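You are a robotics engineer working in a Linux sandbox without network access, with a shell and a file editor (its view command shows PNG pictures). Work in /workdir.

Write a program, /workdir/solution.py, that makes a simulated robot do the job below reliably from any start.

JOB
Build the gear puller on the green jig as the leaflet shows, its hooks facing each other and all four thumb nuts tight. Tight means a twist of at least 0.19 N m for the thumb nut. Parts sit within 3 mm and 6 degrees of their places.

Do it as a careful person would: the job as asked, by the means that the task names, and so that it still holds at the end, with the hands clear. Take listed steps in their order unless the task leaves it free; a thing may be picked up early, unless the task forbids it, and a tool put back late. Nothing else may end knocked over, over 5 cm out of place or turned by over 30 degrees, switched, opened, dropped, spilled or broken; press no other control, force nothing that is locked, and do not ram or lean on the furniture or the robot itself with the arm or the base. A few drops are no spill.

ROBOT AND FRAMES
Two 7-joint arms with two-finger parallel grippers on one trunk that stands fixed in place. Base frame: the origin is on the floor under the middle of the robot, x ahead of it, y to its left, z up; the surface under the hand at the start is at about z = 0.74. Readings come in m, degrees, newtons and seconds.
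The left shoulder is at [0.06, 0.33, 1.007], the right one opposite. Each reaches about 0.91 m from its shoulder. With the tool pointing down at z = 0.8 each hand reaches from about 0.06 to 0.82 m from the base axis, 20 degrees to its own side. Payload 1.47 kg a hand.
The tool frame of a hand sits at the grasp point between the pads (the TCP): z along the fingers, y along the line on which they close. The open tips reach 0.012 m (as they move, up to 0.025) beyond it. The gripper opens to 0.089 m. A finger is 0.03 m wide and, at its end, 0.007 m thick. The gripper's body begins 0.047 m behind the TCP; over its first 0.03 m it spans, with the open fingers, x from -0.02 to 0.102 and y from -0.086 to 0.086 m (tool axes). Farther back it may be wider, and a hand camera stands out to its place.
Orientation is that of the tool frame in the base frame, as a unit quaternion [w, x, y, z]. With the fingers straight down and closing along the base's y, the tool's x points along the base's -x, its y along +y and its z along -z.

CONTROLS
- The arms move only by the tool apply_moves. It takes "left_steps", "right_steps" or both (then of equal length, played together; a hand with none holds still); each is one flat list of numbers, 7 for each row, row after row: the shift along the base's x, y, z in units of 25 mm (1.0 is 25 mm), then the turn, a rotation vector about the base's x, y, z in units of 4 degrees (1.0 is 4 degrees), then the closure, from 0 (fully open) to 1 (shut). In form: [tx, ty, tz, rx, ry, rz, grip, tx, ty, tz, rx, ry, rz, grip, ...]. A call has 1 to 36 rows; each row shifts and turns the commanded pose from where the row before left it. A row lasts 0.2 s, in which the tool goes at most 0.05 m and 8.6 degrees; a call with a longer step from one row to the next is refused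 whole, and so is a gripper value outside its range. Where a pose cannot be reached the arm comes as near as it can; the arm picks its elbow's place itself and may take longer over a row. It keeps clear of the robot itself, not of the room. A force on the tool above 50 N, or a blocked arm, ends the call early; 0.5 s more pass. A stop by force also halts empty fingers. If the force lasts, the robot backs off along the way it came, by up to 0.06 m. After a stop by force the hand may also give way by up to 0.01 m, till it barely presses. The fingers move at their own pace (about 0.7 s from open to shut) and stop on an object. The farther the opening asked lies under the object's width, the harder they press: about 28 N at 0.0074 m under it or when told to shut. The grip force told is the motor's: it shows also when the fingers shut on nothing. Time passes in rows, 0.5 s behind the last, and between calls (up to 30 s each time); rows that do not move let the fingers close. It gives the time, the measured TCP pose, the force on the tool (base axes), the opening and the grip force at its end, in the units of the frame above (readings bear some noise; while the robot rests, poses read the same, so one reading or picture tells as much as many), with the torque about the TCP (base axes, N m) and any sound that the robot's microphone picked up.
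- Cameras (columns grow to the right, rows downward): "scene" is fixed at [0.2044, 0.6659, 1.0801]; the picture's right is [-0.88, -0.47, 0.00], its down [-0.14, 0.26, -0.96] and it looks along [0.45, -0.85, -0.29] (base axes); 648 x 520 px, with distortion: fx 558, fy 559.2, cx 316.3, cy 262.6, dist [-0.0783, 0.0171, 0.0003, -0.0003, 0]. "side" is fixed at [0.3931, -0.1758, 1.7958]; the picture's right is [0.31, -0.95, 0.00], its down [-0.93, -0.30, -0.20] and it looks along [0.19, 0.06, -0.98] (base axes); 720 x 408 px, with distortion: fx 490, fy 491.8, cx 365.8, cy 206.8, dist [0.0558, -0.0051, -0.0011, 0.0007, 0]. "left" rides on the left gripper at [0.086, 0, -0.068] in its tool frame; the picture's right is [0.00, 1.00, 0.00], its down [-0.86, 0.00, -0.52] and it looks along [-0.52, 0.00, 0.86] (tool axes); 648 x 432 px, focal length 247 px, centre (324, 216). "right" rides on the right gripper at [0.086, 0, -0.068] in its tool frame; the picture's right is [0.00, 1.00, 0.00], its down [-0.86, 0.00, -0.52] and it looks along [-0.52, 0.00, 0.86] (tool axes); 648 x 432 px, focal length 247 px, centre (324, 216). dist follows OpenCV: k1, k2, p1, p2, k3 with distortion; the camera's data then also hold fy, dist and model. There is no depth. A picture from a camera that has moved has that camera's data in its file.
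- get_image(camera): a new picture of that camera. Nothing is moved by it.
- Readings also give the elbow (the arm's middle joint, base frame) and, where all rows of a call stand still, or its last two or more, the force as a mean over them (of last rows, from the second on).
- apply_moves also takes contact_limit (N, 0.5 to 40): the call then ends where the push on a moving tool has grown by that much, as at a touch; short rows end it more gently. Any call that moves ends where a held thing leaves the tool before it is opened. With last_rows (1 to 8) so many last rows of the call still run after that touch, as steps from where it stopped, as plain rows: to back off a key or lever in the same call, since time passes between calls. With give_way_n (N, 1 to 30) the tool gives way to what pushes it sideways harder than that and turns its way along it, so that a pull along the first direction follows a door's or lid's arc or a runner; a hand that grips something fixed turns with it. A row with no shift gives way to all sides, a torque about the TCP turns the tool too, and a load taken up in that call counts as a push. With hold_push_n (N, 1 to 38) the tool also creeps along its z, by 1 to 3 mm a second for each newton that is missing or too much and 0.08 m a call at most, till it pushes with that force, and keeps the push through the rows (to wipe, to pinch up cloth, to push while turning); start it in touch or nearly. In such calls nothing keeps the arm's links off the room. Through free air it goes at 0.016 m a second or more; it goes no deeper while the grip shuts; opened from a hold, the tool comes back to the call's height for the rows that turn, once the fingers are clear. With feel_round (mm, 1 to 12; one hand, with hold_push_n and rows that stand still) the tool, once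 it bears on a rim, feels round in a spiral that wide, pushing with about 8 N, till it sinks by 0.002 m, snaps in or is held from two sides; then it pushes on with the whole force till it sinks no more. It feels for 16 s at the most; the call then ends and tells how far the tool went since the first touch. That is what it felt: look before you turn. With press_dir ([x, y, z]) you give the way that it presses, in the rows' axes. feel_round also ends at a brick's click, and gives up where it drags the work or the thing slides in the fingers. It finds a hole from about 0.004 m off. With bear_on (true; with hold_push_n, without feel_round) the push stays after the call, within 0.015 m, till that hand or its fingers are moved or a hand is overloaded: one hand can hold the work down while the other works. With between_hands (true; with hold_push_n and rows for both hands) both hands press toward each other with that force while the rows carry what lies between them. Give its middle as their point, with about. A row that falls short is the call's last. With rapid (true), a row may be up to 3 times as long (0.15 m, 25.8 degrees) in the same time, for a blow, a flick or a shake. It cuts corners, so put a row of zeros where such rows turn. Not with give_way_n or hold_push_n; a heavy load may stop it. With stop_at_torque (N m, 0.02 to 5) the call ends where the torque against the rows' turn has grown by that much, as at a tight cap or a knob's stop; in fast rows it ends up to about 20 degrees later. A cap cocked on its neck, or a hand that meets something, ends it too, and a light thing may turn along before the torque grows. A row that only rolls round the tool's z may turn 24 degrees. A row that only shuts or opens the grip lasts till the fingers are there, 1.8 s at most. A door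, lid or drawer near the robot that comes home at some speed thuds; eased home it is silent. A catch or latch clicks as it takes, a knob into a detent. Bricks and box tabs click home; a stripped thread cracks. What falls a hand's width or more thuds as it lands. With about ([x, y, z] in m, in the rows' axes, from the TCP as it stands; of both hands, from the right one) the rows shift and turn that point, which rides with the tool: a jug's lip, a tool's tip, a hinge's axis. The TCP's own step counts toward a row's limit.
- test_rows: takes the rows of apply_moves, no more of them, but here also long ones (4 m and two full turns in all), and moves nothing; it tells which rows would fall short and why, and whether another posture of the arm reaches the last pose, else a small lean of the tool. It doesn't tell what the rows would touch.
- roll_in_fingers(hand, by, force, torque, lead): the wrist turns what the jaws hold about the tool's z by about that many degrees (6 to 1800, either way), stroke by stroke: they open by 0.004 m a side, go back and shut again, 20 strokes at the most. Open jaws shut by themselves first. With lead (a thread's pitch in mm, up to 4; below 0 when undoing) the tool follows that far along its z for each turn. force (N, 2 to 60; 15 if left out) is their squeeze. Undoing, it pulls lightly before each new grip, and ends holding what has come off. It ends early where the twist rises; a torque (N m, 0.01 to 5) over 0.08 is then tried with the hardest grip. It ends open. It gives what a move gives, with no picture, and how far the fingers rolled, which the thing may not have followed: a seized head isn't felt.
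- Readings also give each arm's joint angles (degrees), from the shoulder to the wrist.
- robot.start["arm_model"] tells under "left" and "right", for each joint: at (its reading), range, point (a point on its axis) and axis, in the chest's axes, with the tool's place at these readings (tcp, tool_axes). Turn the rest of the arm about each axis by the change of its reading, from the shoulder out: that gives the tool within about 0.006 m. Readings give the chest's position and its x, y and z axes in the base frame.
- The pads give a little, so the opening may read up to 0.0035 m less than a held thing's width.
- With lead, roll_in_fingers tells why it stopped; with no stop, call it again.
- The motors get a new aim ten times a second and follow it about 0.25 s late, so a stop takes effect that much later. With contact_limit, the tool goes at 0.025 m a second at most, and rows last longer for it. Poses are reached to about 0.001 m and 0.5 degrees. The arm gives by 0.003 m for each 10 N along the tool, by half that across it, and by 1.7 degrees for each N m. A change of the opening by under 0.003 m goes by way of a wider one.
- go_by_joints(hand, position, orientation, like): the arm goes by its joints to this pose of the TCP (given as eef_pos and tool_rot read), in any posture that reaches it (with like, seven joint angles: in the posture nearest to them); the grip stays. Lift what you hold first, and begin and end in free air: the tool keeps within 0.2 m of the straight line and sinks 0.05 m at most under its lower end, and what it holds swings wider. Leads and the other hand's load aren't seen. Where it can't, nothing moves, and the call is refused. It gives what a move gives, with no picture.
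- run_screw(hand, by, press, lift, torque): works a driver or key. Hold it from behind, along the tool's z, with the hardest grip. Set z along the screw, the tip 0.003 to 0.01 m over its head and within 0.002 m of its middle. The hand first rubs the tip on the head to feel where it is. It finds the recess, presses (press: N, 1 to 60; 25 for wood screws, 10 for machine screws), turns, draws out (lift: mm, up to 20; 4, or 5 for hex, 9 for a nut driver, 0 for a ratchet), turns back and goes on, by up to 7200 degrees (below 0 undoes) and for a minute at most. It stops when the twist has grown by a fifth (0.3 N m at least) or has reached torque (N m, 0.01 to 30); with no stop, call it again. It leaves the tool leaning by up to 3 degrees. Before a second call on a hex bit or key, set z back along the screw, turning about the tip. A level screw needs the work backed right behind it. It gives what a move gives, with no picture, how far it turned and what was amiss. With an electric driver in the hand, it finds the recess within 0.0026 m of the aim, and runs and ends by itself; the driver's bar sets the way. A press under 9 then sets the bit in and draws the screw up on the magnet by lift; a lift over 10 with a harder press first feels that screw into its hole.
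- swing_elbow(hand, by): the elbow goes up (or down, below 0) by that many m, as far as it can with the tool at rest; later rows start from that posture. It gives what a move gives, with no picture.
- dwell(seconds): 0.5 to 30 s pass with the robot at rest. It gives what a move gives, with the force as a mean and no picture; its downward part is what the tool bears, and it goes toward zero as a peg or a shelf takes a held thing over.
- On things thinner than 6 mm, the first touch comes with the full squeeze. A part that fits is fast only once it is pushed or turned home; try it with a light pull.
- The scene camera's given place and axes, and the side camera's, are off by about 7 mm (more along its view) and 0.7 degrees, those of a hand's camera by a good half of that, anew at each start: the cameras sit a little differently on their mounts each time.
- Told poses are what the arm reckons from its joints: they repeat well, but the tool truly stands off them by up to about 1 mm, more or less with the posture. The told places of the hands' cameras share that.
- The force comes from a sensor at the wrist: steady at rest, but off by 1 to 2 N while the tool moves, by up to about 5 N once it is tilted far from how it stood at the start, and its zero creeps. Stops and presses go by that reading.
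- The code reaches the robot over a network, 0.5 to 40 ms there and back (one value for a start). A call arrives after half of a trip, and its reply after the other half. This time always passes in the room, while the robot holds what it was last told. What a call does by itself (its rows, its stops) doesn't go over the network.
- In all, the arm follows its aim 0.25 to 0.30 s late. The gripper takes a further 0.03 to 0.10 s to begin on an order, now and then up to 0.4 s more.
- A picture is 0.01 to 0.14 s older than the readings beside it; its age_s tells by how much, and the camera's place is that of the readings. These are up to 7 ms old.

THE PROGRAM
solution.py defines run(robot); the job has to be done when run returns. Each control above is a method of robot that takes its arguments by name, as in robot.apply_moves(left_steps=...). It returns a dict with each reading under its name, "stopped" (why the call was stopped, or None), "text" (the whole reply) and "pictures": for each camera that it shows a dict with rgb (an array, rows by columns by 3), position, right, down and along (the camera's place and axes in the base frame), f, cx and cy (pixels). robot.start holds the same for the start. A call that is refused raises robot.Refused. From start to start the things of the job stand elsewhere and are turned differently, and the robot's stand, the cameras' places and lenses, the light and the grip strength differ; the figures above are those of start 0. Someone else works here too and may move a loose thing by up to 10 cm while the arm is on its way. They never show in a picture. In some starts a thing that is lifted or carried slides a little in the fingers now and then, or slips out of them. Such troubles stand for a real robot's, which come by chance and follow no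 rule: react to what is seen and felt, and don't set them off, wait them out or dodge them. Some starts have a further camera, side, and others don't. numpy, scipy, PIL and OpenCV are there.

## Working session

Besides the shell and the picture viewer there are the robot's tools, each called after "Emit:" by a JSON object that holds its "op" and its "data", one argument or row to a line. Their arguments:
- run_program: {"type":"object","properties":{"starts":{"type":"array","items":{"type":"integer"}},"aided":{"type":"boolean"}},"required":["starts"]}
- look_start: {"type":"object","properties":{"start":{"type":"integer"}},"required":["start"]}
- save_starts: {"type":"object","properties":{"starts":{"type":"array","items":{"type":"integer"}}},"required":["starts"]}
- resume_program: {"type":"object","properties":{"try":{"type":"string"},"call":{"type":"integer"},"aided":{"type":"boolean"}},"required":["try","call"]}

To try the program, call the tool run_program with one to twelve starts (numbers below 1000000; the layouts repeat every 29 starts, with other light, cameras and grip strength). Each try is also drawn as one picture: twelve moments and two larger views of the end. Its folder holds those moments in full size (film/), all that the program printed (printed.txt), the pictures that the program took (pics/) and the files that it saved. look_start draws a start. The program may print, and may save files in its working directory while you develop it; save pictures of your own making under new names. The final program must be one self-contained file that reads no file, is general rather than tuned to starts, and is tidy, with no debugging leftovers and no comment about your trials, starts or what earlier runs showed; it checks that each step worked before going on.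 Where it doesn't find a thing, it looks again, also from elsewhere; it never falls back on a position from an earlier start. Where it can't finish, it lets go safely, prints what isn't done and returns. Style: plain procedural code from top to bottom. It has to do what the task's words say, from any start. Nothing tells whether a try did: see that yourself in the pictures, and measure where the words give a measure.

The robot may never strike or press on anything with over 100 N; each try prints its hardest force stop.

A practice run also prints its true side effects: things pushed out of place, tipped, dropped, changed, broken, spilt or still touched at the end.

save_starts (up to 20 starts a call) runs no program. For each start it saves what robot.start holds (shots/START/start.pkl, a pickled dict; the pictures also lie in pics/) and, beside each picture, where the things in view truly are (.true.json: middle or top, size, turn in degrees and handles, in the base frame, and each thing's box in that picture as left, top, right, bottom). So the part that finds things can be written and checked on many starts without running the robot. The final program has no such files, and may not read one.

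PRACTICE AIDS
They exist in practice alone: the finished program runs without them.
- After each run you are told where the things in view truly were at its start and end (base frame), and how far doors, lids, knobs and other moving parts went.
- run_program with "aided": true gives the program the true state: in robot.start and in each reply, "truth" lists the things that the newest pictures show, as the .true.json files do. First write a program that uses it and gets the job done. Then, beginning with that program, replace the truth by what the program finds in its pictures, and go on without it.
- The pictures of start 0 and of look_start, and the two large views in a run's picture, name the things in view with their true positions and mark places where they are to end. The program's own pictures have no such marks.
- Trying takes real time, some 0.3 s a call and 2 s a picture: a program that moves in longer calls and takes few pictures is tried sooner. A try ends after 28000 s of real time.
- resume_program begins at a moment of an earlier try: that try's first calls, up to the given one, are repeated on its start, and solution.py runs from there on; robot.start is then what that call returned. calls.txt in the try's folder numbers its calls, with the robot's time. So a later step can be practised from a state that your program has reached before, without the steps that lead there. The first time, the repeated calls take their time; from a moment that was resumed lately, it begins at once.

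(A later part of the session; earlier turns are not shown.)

```bash
cd /workdir && cat src/i_seat.py src/z_debug.py build.py
```

```text
# ---------------------------------------------------------------- seating parts on the jig

def refit_jig(job, picture, hold):
    """Fits the jig and what is seated on it anew, as this hand sees it from here."""
    jig = job["jig"]["pose"]
    things = [job["jig"]] + job["seated"]
    covers = [(SHAPES[thing["kind"]], picture["view"] @ thing["pose"]) for thing in things]
    in_hand = [picture["fingers"], (SHAPES[hold["part"]["kind"]], inverse(picture["mount"]) @ hold["held"])]

    def change(values):
        return jig @ flat(values[0], values[1], 0, values[2]) @ inverse(jig)

    terms = [(picture, SHAPES[thing["kind"]], lambda v, at=thing["pose"]: picture["view"] @ change(v) @ at,
              in_hand + covers[:number] + covers[number + 1:]) for number, thing in enumerate(things)]
    values, found, _ = fit(terms, (2 * MM, 2 * MM, 0.5))
    for thing in things:
        thing["pose"] = change(values) @ thing["pose"]
    log(job, "jig", found, show(job["jig"]["pose"]), view=[(t["kind"], t["pose"]) for t in things])  #DBG


def sink(job, hold, tool, allowed):
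    """Lowers a held part onto its seat, feeling round for the way in if it stops high. Gives how high it stays."""
    hand = hold["hand"]
    high = lower(job, hand, raised(tool, -0.004), 0.0015, 4) - 0.004
    log(job, "down", (tool_of(job, hand) - tool)[:3, 3] / MM)  #DBG
    if high > allowed and is_held(job, hold):
        send(job, hand, [job["aim"][hand]] * 3, hold_push_n=8, feel_round=2 if high < 0.0045 else 3, press_dir=[0, 0, -1])
        log(job, "FELT", [l for l in job["reading"]["text"].split("\n") if not l.startswith(("left_", "right_", "chest", "truth"))])  #DBG
        job["aim"][hand] = tool_of(job, hand)
        lift(job, hand, 0.002)
        high = lower(job, hand, raised(job["aim"][hand], (tool - job["aim"][hand])[2, 3] - 0.004), 0.0015, 4) - 0.004
        log(job, "down", (tool_of(job, hand) - tool)[:3, 3] / MM)  #DBG
    return high


def looks_seated(job, hand, part):
    """Whether a part that has been let go of is seen on its seat, from where the hand is or else from elsewhere."""
    for away in (None, (-0.04, 0), (0, 0.05 * SIDE[hand])):
        picture = take_picture(job, hand) if away is None else look_over(job, hand, [place_of(part)[:2] + away], 0.97)[0]
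        place, found = fit_thing([picture], part["kind"], part["pose"], others=neighbours(job, part))
        log(job, "seated", part["kind"], found, show(inverse(part["pose"]) @ place), view=(part["kind"], place))  #DBG
        if found > 0.34 and length(middle_of(part["kind"], place) - place_of(part)) < 3 * MM:
            return True
    return False


def seat_part(job, hold, step):
    """Puts a held part on its seat and lets go. Gives whether it is there; if not, it is still held or has been lost.

    A nut that slides down its bolt without meeting the thread is upside down.
    """
    hand, part, seat, depth = hold["hand"], hold["part"], step["seat"], step["depth"]
    allowed = 0.0087 if part["kind"] == "nut" else 0.002
    for _ in range(4):
        cost, place, opening = best_seating(relief(job), hand, part["kind"], job["jig"]["pose"] @ seat, hold["held"], hold["width"])
        on_jig = inverse(job["jig"]["pose"]) @ place
        log(job, "SEAT", part["kind"], cost, show(place @ inverse(hold["held"])))  #DBG
        if cost == np.inf or not carry(job, hold, raised(place @ inverse(hold["held"]), depth + 0.009)):
            return False
        picture = take_picture(job, hand)
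        if has_slid(job, picture, hold):
            continue
        refit_jig(job, picture, hold)
        tool = job["jig"]["pose"] @ on_jig @ inverse(hold["held"])
        send(job, hand, [raised(tool, depth + rise) for rise in (0.007, 0.005, 0.003)])
        high = sink(job, hold, tool, allowed) if is_held(job, hold) else np.inf
        if not is_held(job, hold):
            return False
        if part["kind"] == "nut" and high < 0.004:
            part["kind"] = "upturned nut"
            lift(job, hand, depth + 0.009 - high)
            return False
        if high < max(allowed, depth - 0.006):
            part = {**part, "pose": job["jig"]["pose"] @ on_jig}
            if part["kind"] == "nut":
                part["tight"] = screw_down(job, hold, part["pose"], high)
            let_go(job, hand, opening)
            if not looks_seated(job, hand, part):
                return False
            job["seated"].append(part)
            return True
        lift(job, hand, depth + 0.009 - high)
        if part["kind"] == "bolt":
            hold["held"] = hold["held"] @ flat(0, 0, 0, 20)
    return False


# ---------------------------------------------------------------- screwing the nuts down

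NUT_GAP = 0.031
RESISTING, SNUG, TIGHT, FIRM = 0.08, 0.13, 0.195, 0.26


def stroke_for(job, hold, place):
    """The longest clockwise stroke about a nut that the arm has room for: the tool's pose at its start, and its angle."""
    hand, axis, points = hold["hand"], place[:3, 3], gripper_points(NUT_GAP, hold["width"])
    maps, tool, room = relief(job), place @ inverse(hold["held"]), {1: 0, -1: 0}
    for sense in room:
        while room[sense] < 330 and tool_cost(maps, hand, swung(tool, axis, sense * (room[sense] + 6)), points) < np.inf:
            room[sense] += 6
    return {"hand": hand, "axis": axis, "start": swung(tool, axis, room[1]), "angle": room[1] + room[-1],
            "pace": 24 if tool[2, 2] < -0.998 else 8}


def twist(job, stroke, end, pace, lead=0.0, **options):
    """Turns the tool about the nut to an angle of its stroke, sinking by lead a turn. Gives whether a torque stopped it."""
    def angle_now():
        return (azimuth(stroke["start"][:, 0]) - azimuth(job["aim"][stroke["hand"]][:, 0]) + 15) % 360 - 15

    begin = angle_now()
    angles = np.linspace(begin, end, int(abs(end - begin) / pace) + 2)[1:]
    poses = [raised(swung(stroke["start"], stroke["axis"], -angle), max(stroke["high"] - lead * (angle - begin) / 360, -MM))
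             for angle in angles]
    stopped = send(job, stroke["hand"], poses, rapid=pace > 8, **options)
    stroke["high"] -= lead * (angle_now() - begin) / 360
    return "torque" in (stopped or "")


def regrip(job, stroke, back_to):
    """Opens, turns back and grips the nut again. Gives the twist that the new grip itself puts on it."""
    hand = stroke["hand"]
    work_fingers(job, hand, NUT_GAP)
    twist(job, stroke, back_to, stroke["pace"])
    free = job["reading"][hand + "_moment"][2]
    work_fingers(job, hand, 0)
    return job["reading"][hand + "_moment"][2] - free


def tighten(job, stroke, goal, pace):
    """One slow stroke with a new grip. Gives whether the nut stood up to this twist before the pads slipped."""
    end = min(stroke["angle"], 150)
    preload = regrip(job, stroke, max(end - 12 * pace, 0))
    felt = twist(job, stroke, end, pace, stop_at_torque=round(goal - min(preload, 0.1), 3))
    log(job, "tighten", goal, preload, felt, nut_truth(job, stroke))  #DBG
    return felt


def screw_down(job, hold, place, high):
    """Runs a nut down from the bolt's tip and tightens it. Gives whether it is felt to be tight.

    A weak grip slips before the nut is firm, but each such stroke takes it a little further.
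    """
    stroke, firm = {**stroke_for(job, hold, place), "high": high}, 0
    log(job, "STROKE", stroke["angle"], stroke["pace"])  #DBG
    for _ in range(60):
        resists = twist(job, stroke, stroke["angle"], stroke["pace"], THREAD_PITCH * MM, stop_at_torque=RESISTING)
        if not is_held(job, hold):
            return False
        log(job, "stroke", resists, stroke["high"] / MM, nut_truth(job, stroke))  #DBG
        if (resists and stroke["high"] < 0.001) or stroke["high"] < -0.005:
            break
        regrip(job, stroke, 0)
    if not any(tighten(job, stroke, SNUG, 3) for _ in range(15)):
        return False
    for _ in range(9):
        firm += tighten(job, stroke, FIRM, 3)
        if firm == 2:
            return True
    return any(tighten(job, stroke, TIGHT, 2) for _ in range(12))


# ---------------------------------------------------------------- the job

def leaflet_steps():
    """The leaflet's steps in order: the kind of part, its seat on the jig, and how deep it sinks to get there."""
    def step(kind, point, side, z, yaw=0.0):
        depth = BOLT_HEAD if kind == "bolt" else BOLT_LENGTH - BOLT_HEAD - z
        return {"kind": kind, "seat": flat(point[0] * MM, side * point[1] * MM, z * MM, side * yaw), "depth": depth * MM}

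    def straps(z):
        return [step("strap", (FAR_POCKET + NEAR_POCKET) / 2, side, z, azimuth(FAR_POCKET - NEAR_POCKET)) for side in (1, -1)]

    pockets = list(product((FAR_POCKET, NEAR_POCKET), (1, -1)))
    return ([step("bolt", point, side, -BOLT_HEAD, 30) for point, side in pockets]
            + straps(0)
            + [step("yoke", FAR_POCKET, 0, STRAP_THICK)]
            + [step(hand + " leg", NEAR_POCKET, side, STRAP_THICK, -1.8) for hand, side in SIDE.items()]
            + straps(STRAP_THICK + LEG_THICK)
            + [step("nut", point, side, 2 * STRAP_THICK + LEG_THICK) for point, side in pockets])


def plans_for(job, steps):
    """Plans that serve the first of the steps, the most pressing first.

    Before the yoke goes on, parts are moved that would end up under its spindle. A part that has fallen over or onto
    something comes before those that lie ready.
    """
    wanted = steps[0]["kind"]
    parts = [part for part in job["loose"] if family(part["kind"]) == family(wanted) and len(part.get("failed", [])) < 4]
    if wanted == "yoke":
        yoke = apply(job["jig"]["pose"] @ steps[0]["seat"], SHAPES["yoke"]["points"])
        for part in job["loose"]:
            if part["kind"] != "yoke" and cdist(points_of(part)[:, :2], yoke[:, :2]).min() < 0.015:
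                step = min(steps, key=lambda step: (step["kind"] != part["kind"], family(step["kind"]) != family(part["kind"])))
                yield plan_fetch(job, [part], step, only_move=True)
    astray = [[part] for part in parts if part["kind"] in FALLEN or part["pose"][2, 3] not in (TABLE, RAIL_TOP)]
    ready = [part for part in parts if part["kind"] == wanted]
    for group in astray + ([ready] if ready else [[part] for part in parts]):
        yield plan_fetch(job, group, steps[0])


def do_step(job, steps):
    """Fetches a part for the first of the steps and seats it, with as many tries as are sensible. Gives whether it is seated."""
    looks_left = 3
    for _ in range(24):
        plan = next((plan for plan in plans_for(job, steps) if plan["cost"] < np.inf), None)
        if not plan:
            log(job, "NO PLAN")  #DBG
            if not looks_left:
                return False
            looks_left -= 1
            look_anew(job, family(steps[0]["kind"]))
            continue
        hold, step = pick(job, plan), plan["step"]
        if not hold:
            continue
        if plan["direct"] and hold["part"]["kind"] != step["kind"]:
            turn_over(job, hold, step["kind"], plan["grasp"])
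        elif plan["direct"] and seat_part(job, hold, step):
            return True
        if not (is_held(job, hold) and put_down(job, hold, step)):
            log(job, "LOST", step["kind"])  #DBG
            where = job["aim"][hold["hand"]][:2, 3]
            release(job, hold["hand"])
            look_for(job, [family(step["kind"])], where)
    return False


def look_anew(job, name):
    """Doubts what is known of the loose parts of this name, and searches for them again."""
    parts = [part for part in job["loose"] if family(part["kind"]) == name]
    for part in parts:
        forget(job, part)
        job["mistakes"].append(part)
    look_for(job, [name], place_of(parts[0])[:2] if parts else None)


def release(job, hand):
    """Sets down whatever the shut fingers still hold, right where they are, and opens them."""
    job["aim"][hand] = tool_of(job, hand)
    if job["grip"][hand] == 1:
        send(job, hand, [job["aim"][hand]] * 3)
        if opening_of(job, hand) > 3 * MM:
            lower(job, hand, raised(job["aim"][hand], TABLE - job["aim"][hand][2, 3]), 0.003, 4)
        let_go(job, hand, opening_of(job, hand) + 0.008, 0.02)


def run(robot):
    job = {"robot": robot, "reading": robot.start, "grip": dict.fromkeys(HANDS, 0.0), "mount": dict.fromkeys(HANDS, MOUNT),
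           "leaflet": flat(2, 0, TABLE), "fixtures": [], "seated": [], "loose": [], "mistakes": []}
    job["aim"] = {hand: tool_of(job, hand) for hand in HANDS}
    steps = leaflet_steps()
    try:
        if take_stock(job):
            while steps and do_step(job, steps):
                steps.pop(0)
    except robot.Refused as refusal:
        print("Stopped early:", refusal)
    for hand in HANDS:
        release(job, hand)
        park(job, hand)
    loose_nuts = sum(not part.get("tight", True) for part in job["seated"])
    if steps:
        print("Not done: these parts aren't in place:", ", ".join(step["kind"] for step in steps))
    if loose_nuts:
        print("Not done: the full twist wasn't felt on", loose_nuts, "of the nuts.")


import pickle  #DBG
def fmt(v):  #DBG
    if isinstance(v, (float, np.floating)): return "%.3g" % v  #DBG
    if isinstance(v, np.ndarray): return "[" + " ".join("%.2f" % x if abs(x) < 1 else "%.1f" % x for x in v.ravel()) + "]"  #DBG
    return str(v)  #DBG
def show(T):  #DBG
    z = T[:3, 2] * (1 if T[2, 2] > 0 else -1)  #DBG
    return "(%.1f %.1f %.1f y%.1f t%.1f,%.1f)" % (*T[:3, 3] / MM, azimuth(T[:, 0]), *np.degrees(np.arcsin(z[:2])))  #DBG
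def log(job, *words, view=None):  #DBG
    line = "%6.1f #%d " % (job["reading"].get("clock", 0), job.get("shots", 0) - 1) + " ".join(map(fmt, words))  #DBG
    open("log.txt", "a").write(line + "\n")  #DBG
    if view is not None: pickle.dump(("view", job["shots"] - 1, line, view), open("meta.pkl", "ab"))  #DBG
def log_reply(job, hand, what):  #DBG
    r = job["reading"]  #DBG
    extra = {k: v for k, v in r.items() if not k.startswith(("left_", "right_", "chest")) and k not in ("text", "pictures", "clock", "stopped", "truth") and "joints allow" not in k}  #DBG
    log(job, "   .", hand[0], what, show(tool_of(job, hand)), "F", np.array(r[hand + "_force"]), "M", np.array(r[hand + "_moment"]), "op %.1f" % (r[hand + "_opening"] / MM), r[hand + "_finger_force"], (r["stopped"] or "")[:60], [k for k in extra if "stopped in" not in k] and extra or "", held_truth(job, hand))  #DBG
def log_picture(job, hand, picture):  #DBG
    job["shots"] = job.get("shots", 0) + 1  #DBG
    pickle.dump(("picture", job["shots"] - 1, hand, {k: picture[k] for k in ("tool", "opening", "mount", "f", "centre")}, job["truth"]), open("meta.pkl", "ab"))  #DBG
def nut_truth(job, stroke):  #DBG
    T = job["reading"].get("truth") or []  #DBG
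    return [(t["name"][-4:], t["yaw"], t["centre"][2]) for t in T if length(np.array(t["centre"][:2]) - stroke["axis"][:2]) < .005]  #DBG
def held_truth(job, hand):  #DBG
    T = job["reading"].get("truth") or []; tool = tool_of(job, hand)  #DBG
    T = [t for t in T if length(np.array(t["centre"]) - apply(tool, (0, 0, .025))) < .05 and t["name"].split()[-1] in ("bolt", "nut", "strap", "yoke", "leg")]  #DBG
    if job["grip"][hand] < 1 or not T: return ""  #DBG
    t = min(T, key=lambda t: length(np.array(t["centre"]) - apply(tool, (0, 0, .025))))  #DBG
    return "HT %s %.1f %.1f %.1f %d %.0f" % (t["name"].split()[-1], *apply(inverse(tool), t["centre"]) / MM, t["tilt"], wrapped(t["yaw"] - azimuth(tool[:, 0])))  #DBG
import glob, sys
text=''.join(open(f).read() for f in sorted(glob.glob('/workdir/src/*.py')))
if 'final' in sys.argv:
    text='\n'.join(l for l in text.split('\n') if not l.endswith('#DBG')).rstrip('\n')+'\n'
open('/workdir/solution.py','w').write(text); compile(text,'solution.py','exec'); print(len(text.split('\n')),'lines')
```

```bash
cd /workdir && python3 build.py && cp -r src src_v6
```

```text
1688 lines
```

Emit:
{"op": "run_program", "data": {
  "starts": [100,101,102,103,104,105,106,107,108,109,110,111]
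}}

```text
start 100: the program ran to its end; ended at 862 s after 482 calls; force stops 0; side effects: none; picture: runs/020_start100/film.png
truly, at the start (base frame, m): puller bolt middle [0.48, 0.237, 0.76], turned 112.0 degrees; puller bolt middle [0.489, 0.191, 0.76], turned -42.0 degrees; puller bolt middle [0.391, -0.186, 0.76], turned -44.0 degrees; puller bolt middle [0.76, -0.142, 0.76], turned -77.0 degrees; link strap middle [0.606, 0.118, 0.757], turned -87.0 degrees; link strap middle [0.658, 0.119, 0.757], turned -91.0 degrees; link strap middle [0.71, 0.119, 0.757], turned -86.0 degrees; link strap middle [0.762, 0.12, 0.757], turned -89.0 degrees; red puller yoke middle [0.621, -0.02, 0.748], turned -106.0 degrees; puller leg middle [0.73, -0.335, 0.748], turned 106.0 degrees; puller leg middle [0.715, -0.233, 0.748], turned -25.0 degrees; thumb nut middle [0.576, -0.384, 0.748], turned 111.0 degrees; thumb nut middle [0.634, -0.34, 0.748], turned 39.0 degrees; thumb nut middle [0.439, -0.256, 0.748], turned 161.0 degrees; thumb nut middle [0.688, -0.454, 0.748], turned 53.0 degrees; brass ferrule middle [0.568, 0.245, 0.747], turned -90.0 degrees
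truly, at the end (base frame, m): puller bolt middle [0.64, -0.133, 0.767], turned 82.0 degrees; puller bolt middle [0.64, -0.197, 0.767], turned -98.0 degrees; puller bolt middle [0.59, -0.109, 0.767], turned -39.0 degrees; puller bolt middle [0.59, -0.221, 0.767], turned -159.0 degrees; link strap middle [0.616, -0.121, 0.754], turned 155.0 degrees; link strap middle [0.615, -0.121, 0.774], turned -26.0 degrees; link strap middle [0.616, -0.208, 0.754], turned -155.0 degrees; link strap middle [0.616, -0.209, 0.774], turned -154.0 degrees; red puller yoke middle [0.639, -0.165, 0.764], turned -89.0 degrees; puller leg middle [0.548, -0.114, 0.764], turned 91.0 degrees; puller leg middle [0.547, -0.217, 0.764], turned -89.0 degrees; thumb nut middle [0.59, -0.221, 0.784], turned 96.0 degrees; thumb nut middle [0.64, -0.133, 0.784], turned 32.0 degrees; thumb nut middle [0.59, -0.109, 0.784], turned 146.0 degrees; thumb nut middle [0.64, -0.197, 0.784], turned 52.0 degrees; longest screwdriver shank middle [0.68, 0.515, 0.814], turned -70.0 degrees

start 101: the program ran to its end; ended at 2707 s after 1693 calls; force stops 1, the hardest at 51 N; side effects: none; picture: runs/020_start101/film.png
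truly, at the start (base frame, m): puller bolt middle [0.728, 0.283, 0.76], turned -145.0 degrees; puller bolt middle [0.864, 0.371, 0.76], turned 123.0 degrees; puller bolt middle [0.657, 0.128, 0.76], turned -121.0 degrees; puller bolt middle [0.781, 0.057, 0.76], turned 37.0 degrees; link strap middle [0.624, 0.202, 0.757], turned -95.0 degrees; link strap middle [0.676, 0.196, 0.757], turned -99.0 degrees; link strap middle [0.727, 0.189, 0.757], turned -94.0 degrees; link strap middle [0.779, 0.182, 0.757], turned -97.0 degrees; red puller yoke middle [0.464, 0.212, 0.748], turned 149.0 degrees; puller leg middle [0.736, -0.177, 0.748], turned 113.0 degrees; puller leg middle [0.738, -0.084, 0.748], turned 124.0 degrees; thumb nut middle [0.494, 0.017, 0.748], turned -15.0 degrees; thumb nut middle [0.737, -0.246, 0.748], turned -86.0 degrees; thumb nut middle [0.425, -0.055, 0.748], turned 27.0 degrees; thumb nut middle [0.547, -0.125, 0.748], turned 133.0 degrees; brass ferrule middle [0.59, 0.5, 0.747], turned -90.0 degrees
truly, at the end (base frame, m): puller bolt middle [0.68, 0.223, 0.763], turned 89.0 degrees; puller bolt middle [0.64, 0.092, 0.767], turned 90.0 degrees; puller bolt middle [0.69, 0.068, 0.767], turned -152.0 degrees; puller bolt middle [0.69, 0.003, 0.767], turned 30.0 degrees; link strap middle [0.627, 0.215, 0.757], turned -99.0 degrees; link strap middle [0.677, 0.202, 0.757], turned -99.0 degrees; link strap middle [0.729, 0.194, 0.757], turned -98.0 degrees; link strap middle [0.78, 0.184, 0.757], turned -101.0 degrees; red puller yoke middle [0.464, 0.212, 0.748], turned 149.0 degrees; puller leg middle [0.736, -0.177, 0.748], turned 113.0 degrees; puller leg middle [0.738, -0.084, 0.748], turned 124.0 degrees; thumb nut middle [0.494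, 0.017, 0.748], turned -15.0 degrees; thumb nut middle [0.737, -0.246, 0.748], turned -86.0 degrees; thumb nut middle [0.425, -0.055, 0.748], turned 27.0 degrees; thumb nut middle [0.547, -0.125, 0.748], turned 133.0 degrees; plumb bob middle [0.542, -0.557, 0.749], turned -86.0 degrees
Not done: these parts aren't in place: bolt, strap, strap, yoke, left leg, right leg, strap, strap, nut, nut, nut, nut

start 102: the program ran to its end; ended at 1125 s after 635 calls; force stops 0; side effects: none; picture: runs/020_start102/film.png
truly, at the start (base frame, m): puller bolt middle [0.493, 0.147, 0.76], turned -84.0 degrees; puller bolt middle [0.48, 0.199, 0.76], turned -79.0 degrees; puller bolt middle [0.703, -0.038, 0.76], turned 9.0 degrees; puller bolt middle [0.742, -0.065, 0.76], turned -127.0 degrees; link strap middle [0.596, 0.349, 0.757], turned -91.0 degrees; link strap middle [0.648, 0.346, 0.757], turned -95.0 degrees; link strap middle [0.7, 0.344, 0.757], turned -90.0 degrees; link strap middle [0.752, 0.341, 0.757], turned -93.0 degrees; red puller yoke middle [0.728, 0.19, 0.748], turned 166.0 degrees; puller leg middle [0.638, -0.151, 0.748], turned 110.0 degrees; puller leg middle [0.752, 0.074, 0.748], turned 77.0 degrees; thumb nut middle [0.567, -0.078, 0.748], turned 109.0 degrees; thumb nut middle [0.823, -0.219, 0.748], turned 147.0 degrees; thumb nut middle [0.438, -0.128, 0.748], turned -161.0 degrees; thumb nut middle [0.448, 0.023, 0.748], turned 179.0 degrees; brass ferrule middle [0.54, 0.5, 0.747], turned -90.0 degrees
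truly, at the end (base frame, m): puller bolt middle [0.64, 0.067, 0.767], turned -98.0 degrees; puller bolt middle [0.64, 0.003, 0.767], turned -99.0 degrees; puller bolt middle [0.59, 0.091, 0.767], turned 20.0 degrees; puller bolt middle [0.59, -0.021, 0.767], turned -160.0 degrees; link strap middle [0.615, -0.009, 0.754], turned -154.0 degrees; link strap middle [0.616, 0.079, 0.754], turned 154.0 degrees; link strap middle [0.616, -0.009, 0.774], turned -154.0 degrees; link strap middle [0.615, 0.079, 0.774], turned 153.0 degrees; red puller yoke middle [0.64, 0.035, 0.764], turned -90.0 degrees; puller leg middle [0.548, 0.086, 0.764], turned 91.0 degrees; puller leg middle [0.546, -0.017, 0.764], turned -89.0 degrees; thumb nut middle [0.64, 0.003, 0.784], turned 106.0 degrees; thumb nut middle [0.59, -0.021, 0.784], turned 148.0 degrees; thumb nut middle [0.59, 0.091, 0.784], turned 173.0 degrees; thumb nut middle [0.64, 0.067, 0.784], turned 170.0 degrees; plumb bob middle [0.492, -0.557, 0.749], turned -86.0 degrees

start 103: the program ran to its end; ended at 1469 s after 839 calls; force stops 0; side effects: none; picture: runs/020_start103/film.png
truly, at the start (base frame, m): puller bolt middle [0.502, -0.028, 0.76], turned 55.0 degrees; puller bolt middle [0.61, -0.011, 0.76], turned 125.0 degrees; puller bolt middle [0.438, 0.095, 0.76], turned -178.0 degrees; puller bolt middle [0.511, 0.423, 0.76], turned -143.0 degrees; link strap middle [0.573, 0.42, 0.757], turned -99.0 degrees; link strap middle [0.624, 0.41, 0.757], turned -103.0 degrees; link strap middle [0.675, 0.4, 0.757], turned -98.0 degrees; link strap middle [0.726, 0.389, 0.757], turned -101.0 degrees; red puller yoke middle [0.646, 0.254, 0.748], turned -113.0 degrees; puller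 leg middle [0.718, 0.059, 0.748], turned 80.0 degrees; puller leg middle [0.422, -0.003, 0.748], turned -71.0 degrees; thumb nut middle [0.742, -0.092, 0.748], turned 57.0 degrees; thumb nut middle [0.718, -0.184, 0.748], turned -70.0 degrees; thumb nut middle [0.57, -0.261, 0.748], turned 27.0 degrees; thumb nut middle [0.607, -0.195, 0.748], turned 36.0 degrees
truly, at the end (base frame, m): puller bolt middle [0.64, 0.053, 0.767], turned 22.0 degrees; puller bolt middle [0.64, 0.117, 0.767], turned 142.0 degrees; puller bolt middle [0.59, 0.141, 0.767], turned -98.0 degrees; puller bolt middle [0.59, 0.029, 0.767], turned 138.0 degrees; link strap middle [0.615, 0.041, 0.754], turned -155.0 degrees; link strap middle [0.615, 0.129, 0.754], turned 154.0 degrees; link strap middle [0.615, 0.041, 0.774], turned 25.0 degrees; link strap middle [0.615, 0.129, 0.774], turned 154.0 degrees; red puller yoke middle [0.639, 0.085, 0.764], turned -90.0 degrees; puller leg middle [0.547, 0.135, 0.764], turned 91.0 degrees; puller leg middle [0.547, 0.033, 0.764], turned -88.0 degrees; thumb nut middle [0.59, 0.029, 0.784], turned 33.0 degrees; thumb nut middle [0.64, 0.053, 0.784], turned -83.0 degrees; thumb nut middle [0.59, 0.141, 0.784], turned 43.0 degrees; thumb nut middle [0.64, 0.117, 0.784], turned 26.0 degrees; plumb bob middle [0.492, -0.507, 0.749], turned -86.0 degrees
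Not done: the full twist wasn't felt on 1 of the nuts.

start 104: the program ran to its end; ended at 1058 s after 589 calls; force stops 0; side effects: none; picture: runs/020_start104/film.png
truly, at the start (base frame, m): puller bolt middle [0.797, 0.345, 0.76], turned -16.0 degrees; puller bolt middle [0.718, -0.098, 0.76], turned -142.0 degrees; puller bolt middle [0.748, 0.042, 0.76], turned 4.0 degrees; puller bolt middle [0.562, 0.292, 0.76], turned -17.0 degrees; link strap middle [0.621, 0.267, 0.757], turned -86.0 degrees; link strap middle [0.673, 0.268, 0.757], turned -90.0 degrees; link strap middle [0.725, 0.27, 0.757], turned -85.0 degrees; link strap middle [0.777, 0.271, 0.757], turned -88.0 degrees; red puller yoke middle [0.735, 0.152, 0.748], turned -73.0 degrees; puller leg middle [0.798, -0.132, 0.748], turned 91.0 degrees; puller leg middle [0.755, -0.225, 0.748], turned -159.0 degrees; thumb nut middle [0.675, -0.203, 0.748], turned 178.0 degrees; thumb nut middle [0.467, -0.078, 0.748], turned -133.0 degrees; thumb nut middle [0.698, -0.368, 0.748], turned 159.0 degrees; thumb nut middle [0.55, -0.256, 0.748], turned 63.0 degrees; brass ferrule middle [0.618, 0.395, 0.747], turned -90.0 degrees
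truly, at the end (base frame, m): puller bolt middle [0.69, -0.047, 0.767], turned -38.0 degrees; puller bolt middle [0.64, 0.041, 0.767], turned -159.0 degrees; puller bolt middle [0.64, -0.071, 0.767], turned -41.0 degrees; puller bolt middle [0.69, 0.017, 0.767], turned -38.0 degrees; link strap middle [0.665, 0.029, 0.754], turned -26.0 degrees; link strap middle [0.665, 0.029, 0.774], turned -26.0 degrees; link strap middle [0.665, -0.059, 0.754], turned 25.0 degrees; link strap middle [0.665, -0.059, 0.774], turned 25.0 degrees; red puller yoke middle [0.689, -0.015, 0.764], turned -90.0 degrees; puller leg middle [0.596, 0.036, 0.764], turned 90.0 degrees; puller leg middle [0.597, -0.067, 0.764], turned -89.0 degrees; thumb nut middle [0.64, -0.071, 0.784], turned 170.0 degrees; thumb nut middle [0.69, 0.017, 0.784], turned -147.0 degrees; thumb nut middle [0.69, -0.047, 0.784], turned 158.0 degrees; thumb nut middle [0.64, 0.041, 0.784], turned 49.0 degrees; brass ferrule middle [0.59, 0.45, 0.747], turned -90.0 degrees

start 105: the program ran to its end; ended at 1191 s after 639 calls; force stops 0; side effects: none; picture: runs/020_start105/film.png
truly, at the start (base frame, m): puller bolt middle [0.832, 0.156, 0.76], turned -43.0 degrees; puller bolt middle [0.409, -0.168, 0.76], turned 110.0 degrees; puller bolt middle [0.797, -0.158, 0.76], turned 92.0 degrees; puller bolt middle [0.443, 0.015, 0.76], turned -103.0 degrees; link strap middle [0.544, 0.139, 0.757], turned -58.0 degrees; link strap middle [0.589, 0.165, 0.757], turned -62.0 degrees; link strap middle [0.634, 0.191, 0.757], turned -57.0 degrees; link strap middle [0.679, 0.217, 0.757], turned -60.0 degrees; red puller yoke middle [0.707, 0.016, 0.748], turned -67.0 degrees;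 puller leg middle [0.686, -0.277, 0.748], turned 75.0 degrees; puller leg middle [0.542, -0.403, 0.748], turned 87.0 degrees; thumb nut middle [0.455, -0.059, 0.748], turned -110.0 degrees; thumb nut middle [0.414, -0.107, 0.748], turned -147.0 degrees; thumb nut middle [0.779, -0.272, 0.748], turned 97.0 degrees; thumb nut middle [0.707, -0.347, 0.748], turned 151.0 degrees; brass ferrule middle [0.568, 0.295, 0.747], turned -90.0 degrees
truly, at the end (base frame, m): puller bolt middle [0.59, -0.171, 0.767], turned -160.0 degrees; puller bolt middle [0.64, -0.147, 0.767], turned 82.0 degrees; puller bolt middle [0.59, -0.059, 0.767], turned 21.0 degrees; puller bolt middle [0.64, -0.083, 0.767], turned -98.0 degrees; link strap middle [0.615, -0.071, 0.754], turned -26.0 degrees; link strap middle [0.615, -0.071, 0.774], turned -26.0 degrees; link strap middle [0.615, -0.159, 0.754], turned 25.0 degrees; link strap middle [0.615, -0.159, 0.774], turned 25.0 degrees; red puller yoke middle [0.639, -0.115, 0.764], turned -89.0 degrees; puller leg middle [0.547, -0.064, 0.764], turned 91.0 degrees; puller leg middle [0.547, -0.167, 0.764], turned -89.0 degrees; thumb nut middle [0.59, -0.059, 0.784], turned -140.0 degrees; thumb nut middle [0.64, -0.147, 0.784], turned 171.0 degrees; thumb nut middle [0.59, -0.171, 0.784], turned 6.0 degrees; thumb nut middle [0.64, -0.083, 0.784], turned 147.0 degrees; brass ferrule middle [0.54, 0.35, 0.747], turned -90.0 degrees

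start 106: the program ran to its end; ended at 1137 s after 645 calls; force stops 0; side effects: none; picture: runs/020_start106/film.png
truly, at the start (base frame, m): puller bolt middle [0.499, -0.151, 0.76], turned 66.0 degrees; puller bolt middle [0.728, -0.098, 0.76], turned -62.0 degrees; puller bolt middle [0.481, 0.118, 0.76], turned 57.0 degrees; puller bolt middle [0.696, -0.017, 0.76], turned 132.0 degrees; link strap middle [0.544, 0.232, 0.757], turned -86.0 degrees; link strap middle [0.596, 0.234, 0.757], turned -90.0 degrees; link strap middle [0.648, 0.236, 0.757], turned -85.0 degrees; link strap middle [0.7, 0.238, 0.757], turned -88.0 degrees; red puller yoke middle [0.706, 0.078, 0.748], turned -89.0 degrees; puller leg middle [0.616, -0.121, 0.748], turned 94.0 degrees; puller leg middle [0.831, -0.253, 0.748], turned -49.0 degrees; thumb nut middle [0.728, -0.137, 0.748], turned -91.0 degrees; thumb nut middle [0.694, -0.212, 0.748], turned -36.0 degrees; thumb nut middle [0.633, 0.15, 0.748], turned 4.0 degrees; thumb nut middle [0.6, -0.186, 0.748], turned -114.0 degrees; strap rest middle [0.622, 0.235, 0.747], turned 2.0 degrees
truly, at the end (base frame, m): puller bolt middle [0.59, 0.041, 0.767], turned 80.0 degrees; puller bolt middle [0.59, -0.071, 0.767], turned -41.0 degrees; puller bolt middle [0.64, 0.017, 0.767], turned 22.0 degrees; puller bolt middle [0.64, -0.047, 0.767], turned 142.0 degrees; link strap middle [0.615, 0.029, 0.754], turned -26.0 degrees; link strap middle [0.615, 0.029, 0.774], turned -26.0 degrees; link strap middle [0.615, -0.059, 0.754], turned 25.0 degrees; link strap middle [0.615, -0.058, 0.774], turned 25.0 degrees; red puller yoke middle [0.639, -0.015, 0.764], turned -90.0 degrees; puller leg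 middle [0.547, 0.036, 0.764], turned 90.0 degrees; puller leg middle [0.547, -0.067, 0.764], turned -89.0 degrees; thumb nut middle [0.59, -0.071, 0.784], turned -92.0 degrees; thumb nut middle [0.59, 0.041, 0.784], turned -54.0 degrees; thumb nut middle [0.64, 0.017, 0.784], turned -37.0 degrees; thumb nut middle [0.64, -0.047, 0.784], turned -125.0 degrees; plumb bob middle [0.492, -0.607, 0.749], turned -86.0 degrees

start 107: the program ran to its end; ended at 1072 s after 624 calls; force stops 0; side effects: none; picture: runs/020_start107/film.png
truly, at the start (base frame, m): puller bolt middle [0.755, 0.319, 0.76], turned 75.0 degrees; puller bolt middle [0.655, 0.205, 0.76], turned -151.0 degrees; puller bolt middle [0.424, -0.058, 0.76], turned -88.0 degrees; puller bolt middle [0.405, 0.191, 0.76], turned -81.0 degrees; link strap middle [0.462, 0.347, 0.757], turned -113.0 degrees; link strap middle [0.51, 0.325, 0.757], turned -117.0 degrees; link strap middle [0.557, 0.303, 0.757], turned -112.0 degrees; link strap middle [0.604, 0.281, 0.757], turned -115.0 degrees; red puller yoke middle [0.74, 0.188, 0.748], turned 177.0 degrees; puller leg middle [0.698, -0.083, 0.748], turned 92.0 degrees; puller leg middle [0.665, -0.259, 0.748], turned -95.0 degrees; thumb nut middle [0.491, -0.175, 0.748], turned 118.0 degrees; thumb nut middle [0.748, -0.174, 0.748], turned -164.0 degrees; thumb nut middle [0.471, 0.109, 0.748], turned 107.0 degrees; thumb nut middle [0.711, 0.029, 0.748], turned 3.0 degrees; strap rest middle [0.533, 0.314, 0.747], turned -25.0 degrees
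truly, at the end (base frame, m): puller bolt middle [0.59, 0.091, 0.767], turned 21.0 degrees; puller bolt middle [0.64, 0.003, 0.767], turned -158.0 degrees; puller bolt middle [0.59, -0.021, 0.767], turned -100.0 degrees; puller bolt middle [0.64, 0.067, 0.767], turned -98.0 degrees; link strap middle [0.614, -0.009, 0.754], turned -155.0 degrees; link strap middle [0.615, 0.078, 0.754], turned 154.0 degrees; link strap middle [0.616, -0.009, 0.774], turned -154.0 degrees; link strap middle [0.615, 0.078, 0.774], turned 154.0 degrees; red puller yoke middle [0.639, 0.035, 0.764], turned -89.0 degrees; puller leg middle [0.547, 0.085, 0.764], turned 90.0 degrees; puller leg middle [0.546, -0.017, 0.764], turned -89.0 degrees; thumb nut middle [0.64, 0.003, 0.784], turned 111.0 degrees; thumb nut middle [0.59, 0.091, 0.784], turned 135.0 degrees; thumb nut middle [0.59, -0.021, 0.784], turned 62.0 degrees; thumb nut middle [0.64, 0.067, 0.784], turned -11.0 degrees; plumb bob middle [0.492, -0.557, 0.749], turned -86.0 degrees

start 108: the program ran to its end; ended at 938 s after 527 calls; force stops 0; side effects: none; picture: runs/020_start108/film.png
truly, at the start (base frame, m): puller bolt middle [0.769, 0.078, 0.76], turned -63.0 degrees; puller bolt middle [0.401, 0.155, 0.76], turned -80.0 degrees; puller bolt middle [0.592, 0.09, 0.76], turned 90.0 degrees; puller bolt middle [0.566, 0.198, 0.76], turned 57.0 degrees; link strap middle [0.627, 0.242, 0.757], turned -90.0 degrees; link strap middle [0.679, 0.24, 0.757], turned -94.0 degrees; link strap middle [0.731, 0.238, 0.757], turned -89.0 degrees; link strap middle [0.783, 0.236, 0.757], turned -92.0 degrees; red puller yoke middle [0.742, -0.048, 0.748], turned -34.0 degrees; puller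 leg middle [0.665, -0.211, 0.748], turned 126.0 degrees; puller leg middle [0.797, -0.285, 0.748], turned 180.0 degrees; thumb nut middle [0.607, -0.284, 0.748], turned 161.0 degrees; thumb nut middle [0.577, -0.166, 0.748], turned -75.0 degrees; thumb nut middle [0.402, -0.003, 0.748], turned 158.0 degrees; thumb nut middle [0.56, -0.118, 0.748], turned 3.0 degrees; brass ferrule middle [0.568, 0.395, 0.747], turned -90.0 degrees
truly, at the end (base frame, m): puller bolt middle [0.59, -0.071, 0.767], turned -101.0 degrees; puller bolt middle [0.64, -0.047, 0.767], turned -99.0 degrees; puller bolt middle [0.64, 0.017, 0.767], turned 82.0 degrees; puller bolt middle [0.59, 0.041, 0.767], turned 22.0 degrees; link strap middle [0.615, -0.059, 0.754], turned 26.0 degrees; link strap middle [0.615, 0.03, 0.774], turned -26.0 degrees; link strap middle [0.615, 0.029, 0.754], turned -26.0 degrees; link strap middle [0.616, -0.059, 0.774], turned -154.0 degrees; red puller yoke middle [0.639, -0.015, 0.764], turned -90.0 degrees; puller leg middle [0.547, 0.035, 0.764], turned 91.0 degrees; puller leg middle [0.546, -0.067, 0.764], turned -88.0 degrees; thumb nut middle [0.64, -0.047, 0.784], turned 161.0 degrees; thumb nut middle [0.64, 0.017, 0.784], turned -89.0 degrees; thumb nut middle [0.59, 0.041, 0.784], turned 114.0 degrees; thumb nut middle [0.59, -0.071, 0.784], turned -90.0 degrees; plumb bob middle [0.492, -0.607, 0.749], turned -86.0 degrees

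start 109: the program ran to its end; ended at 1241 s after 682 calls; force stops 0; side effects: none; picture: runs/020_start109/film.png
truly, at the start (base frame, m): puller bolt middle [0.669, -0.023, 0.76], turned -53.0 degrees; puller bolt middle [0.589, 0.073, 0.76], turned 168.0 degrees; puller bolt middle [0.588, 0.116, 0.76], turned -65.0 degrees; puller bolt middle [0.598, 0.04, 0.76], turned 118.0 degrees; link strap middle [0.454, 0.195, 0.757], turned -69.0 degrees; link strap middle [0.503, 0.212, 0.757], turned -73.0 degrees; link strap middle [0.552, 0.229, 0.757], turned -68.0 degrees; link strap middle [0.601, 0.246, 0.757], turned -71.0 degrees; red puller yoke middle [0.338, 0.044, 0.748], turned -156.0 degrees; puller leg middle [0.596, -0.224, 0.748], turned 93.0 degrees; puller leg middle [0.667, -0.432, 0.748], turned 104.0 degrees; thumb nut middle [0.457, -0.107, 0.748], turned -40.0 degrees; thumb nut middle [0.736, -0.19, 0.748], turned -21.0 degrees; thumb nut middle [0.545, 0.115, 0.748], turned 92.0 degrees; thumb nut middle [0.493, -0.33, 0.748], turned 171.0 degrees; strap rest middle [0.527, 0.221, 0.747], turned 19.0 degrees
truly, at the end (base frame, m): puller bolt middle [0.59, -0.121, 0.767], turned -101.0 degrees; puller bolt middle [0.64, -0.033, 0.767], turned 142.0 degrees; puller bolt middle [0.64, -0.097, 0.767], turned -98.0 degrees; puller bolt middle [0.59, -0.009, 0.767], turned 81.0 degrees; link strap middle [0.614, -0.02, 0.774], turned -26.0 degrees; link strap middle [0.615, -0.108, 0.754], turned 25.0 degrees; link strap middle [0.615, -0.021, 0.754], turned -26.0 degrees; link strap middle [0.615, -0.109, 0.774], turned 25.0 degrees; red puller yoke middle [0.639, -0.065, 0.764], turned -89.0 degrees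; puller leg middle [0.547, -0.117, 0.764], turned -89.0 degrees; puller leg middle [0.546, -0.014, 0.764], turned 91.0 degrees; thumb nut middle [0.59, -0.009, 0.784], turned -73.0 degrees; thumb nut middle [0.59, -0.121, 0.784], turned -99.0 degrees; thumb nut middle [0.64, -0.033, 0.784], turned 60.0 degrees; thumb nut middle [0.64, -0.097, 0.784], turned 157.0 degrees; brass ferrule middle [0.54, 0.4, 0.747], turned -90.0 degrees

start 110: the program ran to its end; ended at 1256 s after 708 calls; force stops 0; side effects: none; picture: runs/020_start110/film.png
truly, at the start (base frame, m): puller bolt middle [0.879, 0.291, 0.76], turned -82.0 degrees; puller bolt middle [0.428, 0.052, 0.76], turned 150.0 degrees; puller bolt middle [0.707, 0.031, 0.76], turned -67.0 degrees; puller bolt middle [0.605, 0.183, 0.76], turned -48.0 degrees; link strap middle [0.432, 0.268, 0.757], turned -92.0 degrees; link strap middle [0.484, 0.265, 0.757], turned -96.0 degrees; link strap middle [0.536, 0.261, 0.757], turned -91.0 degrees; link strap middle [0.588, 0.258, 0.757], turned -94.0 degrees; red puller yoke middle [0.691, 0.229, 0.748], turned 8.0 degrees; puller leg middle [0.656, -0.06, 0.748], turned 76.0 degrees; puller leg middle [0.687, -0.158, 0.748], turned 8.0 degrees; thumb nut middle [0.567, -0.152, 0.748], turned 137.0 degrees; thumb nut middle [0.46, 0.004, 0.748], turned -146.0 degrees; thumb nut middle [0.507, -0.06, 0.748], turned 16.0 degrees; thumb nut middle [0.553, -0.066, 0.748], turned -105.0 degrees; strap rest middle [0.51, 0.263, 0.747], turned -4.0 degrees
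truly, at the end (base frame, m): puller bolt middle [0.59, 0.029, 0.767], turned -101.0 degrees; puller bolt middle [0.64, 0.117, 0.767], turned 142.0 degrees; puller bolt middle [0.59, 0.141, 0.767], turned -39.0 degrees; puller bolt middle [0.64, 0.053, 0.767], turned -38.0 degrees; link strap middle [0.615, 0.129, 0.754], turned -26.0 degrees; link strap middle [0.615, 0.041, 0.774], turned 26.0 degrees; link strap middle [0.615, 0.041, 0.754], turned 25.0 degrees; link strap middle [0.615, 0.129, 0.774], turned -26.0 degrees; red puller yoke middle [0.639, 0.085, 0.764], turned -89.0 degrees; puller leg middle [0.546, 0.136, 0.764], turned 91.0 degrees; puller leg middle [0.546, 0.033, 0.764], turned -88.0 degrees; thumb nut middle [0.59, 0.029, 0.784], turned 117.0 degrees; thumb nut middle [0.59, 0.141, 0.784], turned -179.0 degrees; thumb nut middle [0.64, 0.117, 0.784], turned 12.0 degrees; thumb nut middle [0.64, 0.053, 0.784], turned -121.0 degrees; plumb bob middle [0.492, -0.507, 0.749], turned -86.0 degrees

start 111: the program ran to its end; ended at 773 s after 449 calls; force stops 0; side effects: none; picture: runs/020_start111/film.png
truly, at the start (base frame, m): puller bolt middle [0.604, 0.138, 0.76], turned -16.0 degrees; puller bolt middle [0.442, -0.098, 0.76], turned -14.0 degrees; puller bolt middle [0.376, -0.142, 0.76], turned -81.0 degrees; puller bolt middle [0.561, 0.152, 0.76], turned -143.0 degrees; link strap middle [0.504, 0.227, 0.757], turned -80.0 degrees; link strap middle [0.556, 0.234, 0.757], turned -84.0 degrees; link strap middle [0.607, 0.241, 0.757], turned -79.0 degrees; link strap middle [0.659, 0.248, 0.757], turned -82.0 degrees; red puller yoke middle [0.686, 0.085, 0.748], turned 5.0 degrees; puller leg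 middle [0.689, -0.272, 0.748], turned 130.0 degrees; puller leg middle [0.749, -0.148, 0.748], turned 164.0 degrees; thumb nut middle [0.461, -0.27, 0.748], turned 151.0 degrees; thumb nut middle [0.753, -0.044, 0.748], turned 178.0 degrees; thumb nut middle [0.537, -0.244, 0.748], turned 148.0 degrees; thumb nut middle [0.588, -0.2, 0.748], turned 10.0 degrees; strap rest middle [0.582, 0.238, 0.747], turned 8.0 degrees
truly, at the end (base frame, m): puller bolt middle [0.64, -0.033, 0.767], turned -38.0 degrees; puller bolt middle [0.59, -0.121, 0.767], turned -39.0 degrees; puller bolt middle [0.59, -0.009, 0.767], turned -99.0 degrees; puller bolt middle [0.64, -0.097, 0.767], turned -158.0 degrees; link strap middle [0.615, -0.021, 0.754], turned -26.0 degrees; link strap middle [0.614, -0.021, 0.774], turned -25.0 degrees; link strap middle [0.615, -0.109, 0.754], turned 25.0 degrees; link strap middle [0.615, -0.109, 0.774], turned 26.0 degrees; red puller yoke middle [0.639, -0.065, 0.764], turned -90.0 degrees; puller leg middle [0.546, -0.014, 0.764], turned 90.0 degrees; puller leg middle [0.547, -0.117, 0.764], turned -88.0 degrees; thumb nut middle [0.59, -0.009, 0.784], turned 134.0 degrees; thumb nut middle [0.59, -0.121, 0.784], turned 119.0 degrees; thumb nut middle [0.64, -0.097, 0.784], turned 120.0 degrees; thumb nut middle [0.64, -0.033, 0.784], turned -3.0 degrees; brass ferrule middle [0.54, 0.4, 0.747], turned -90.0 degrees
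```

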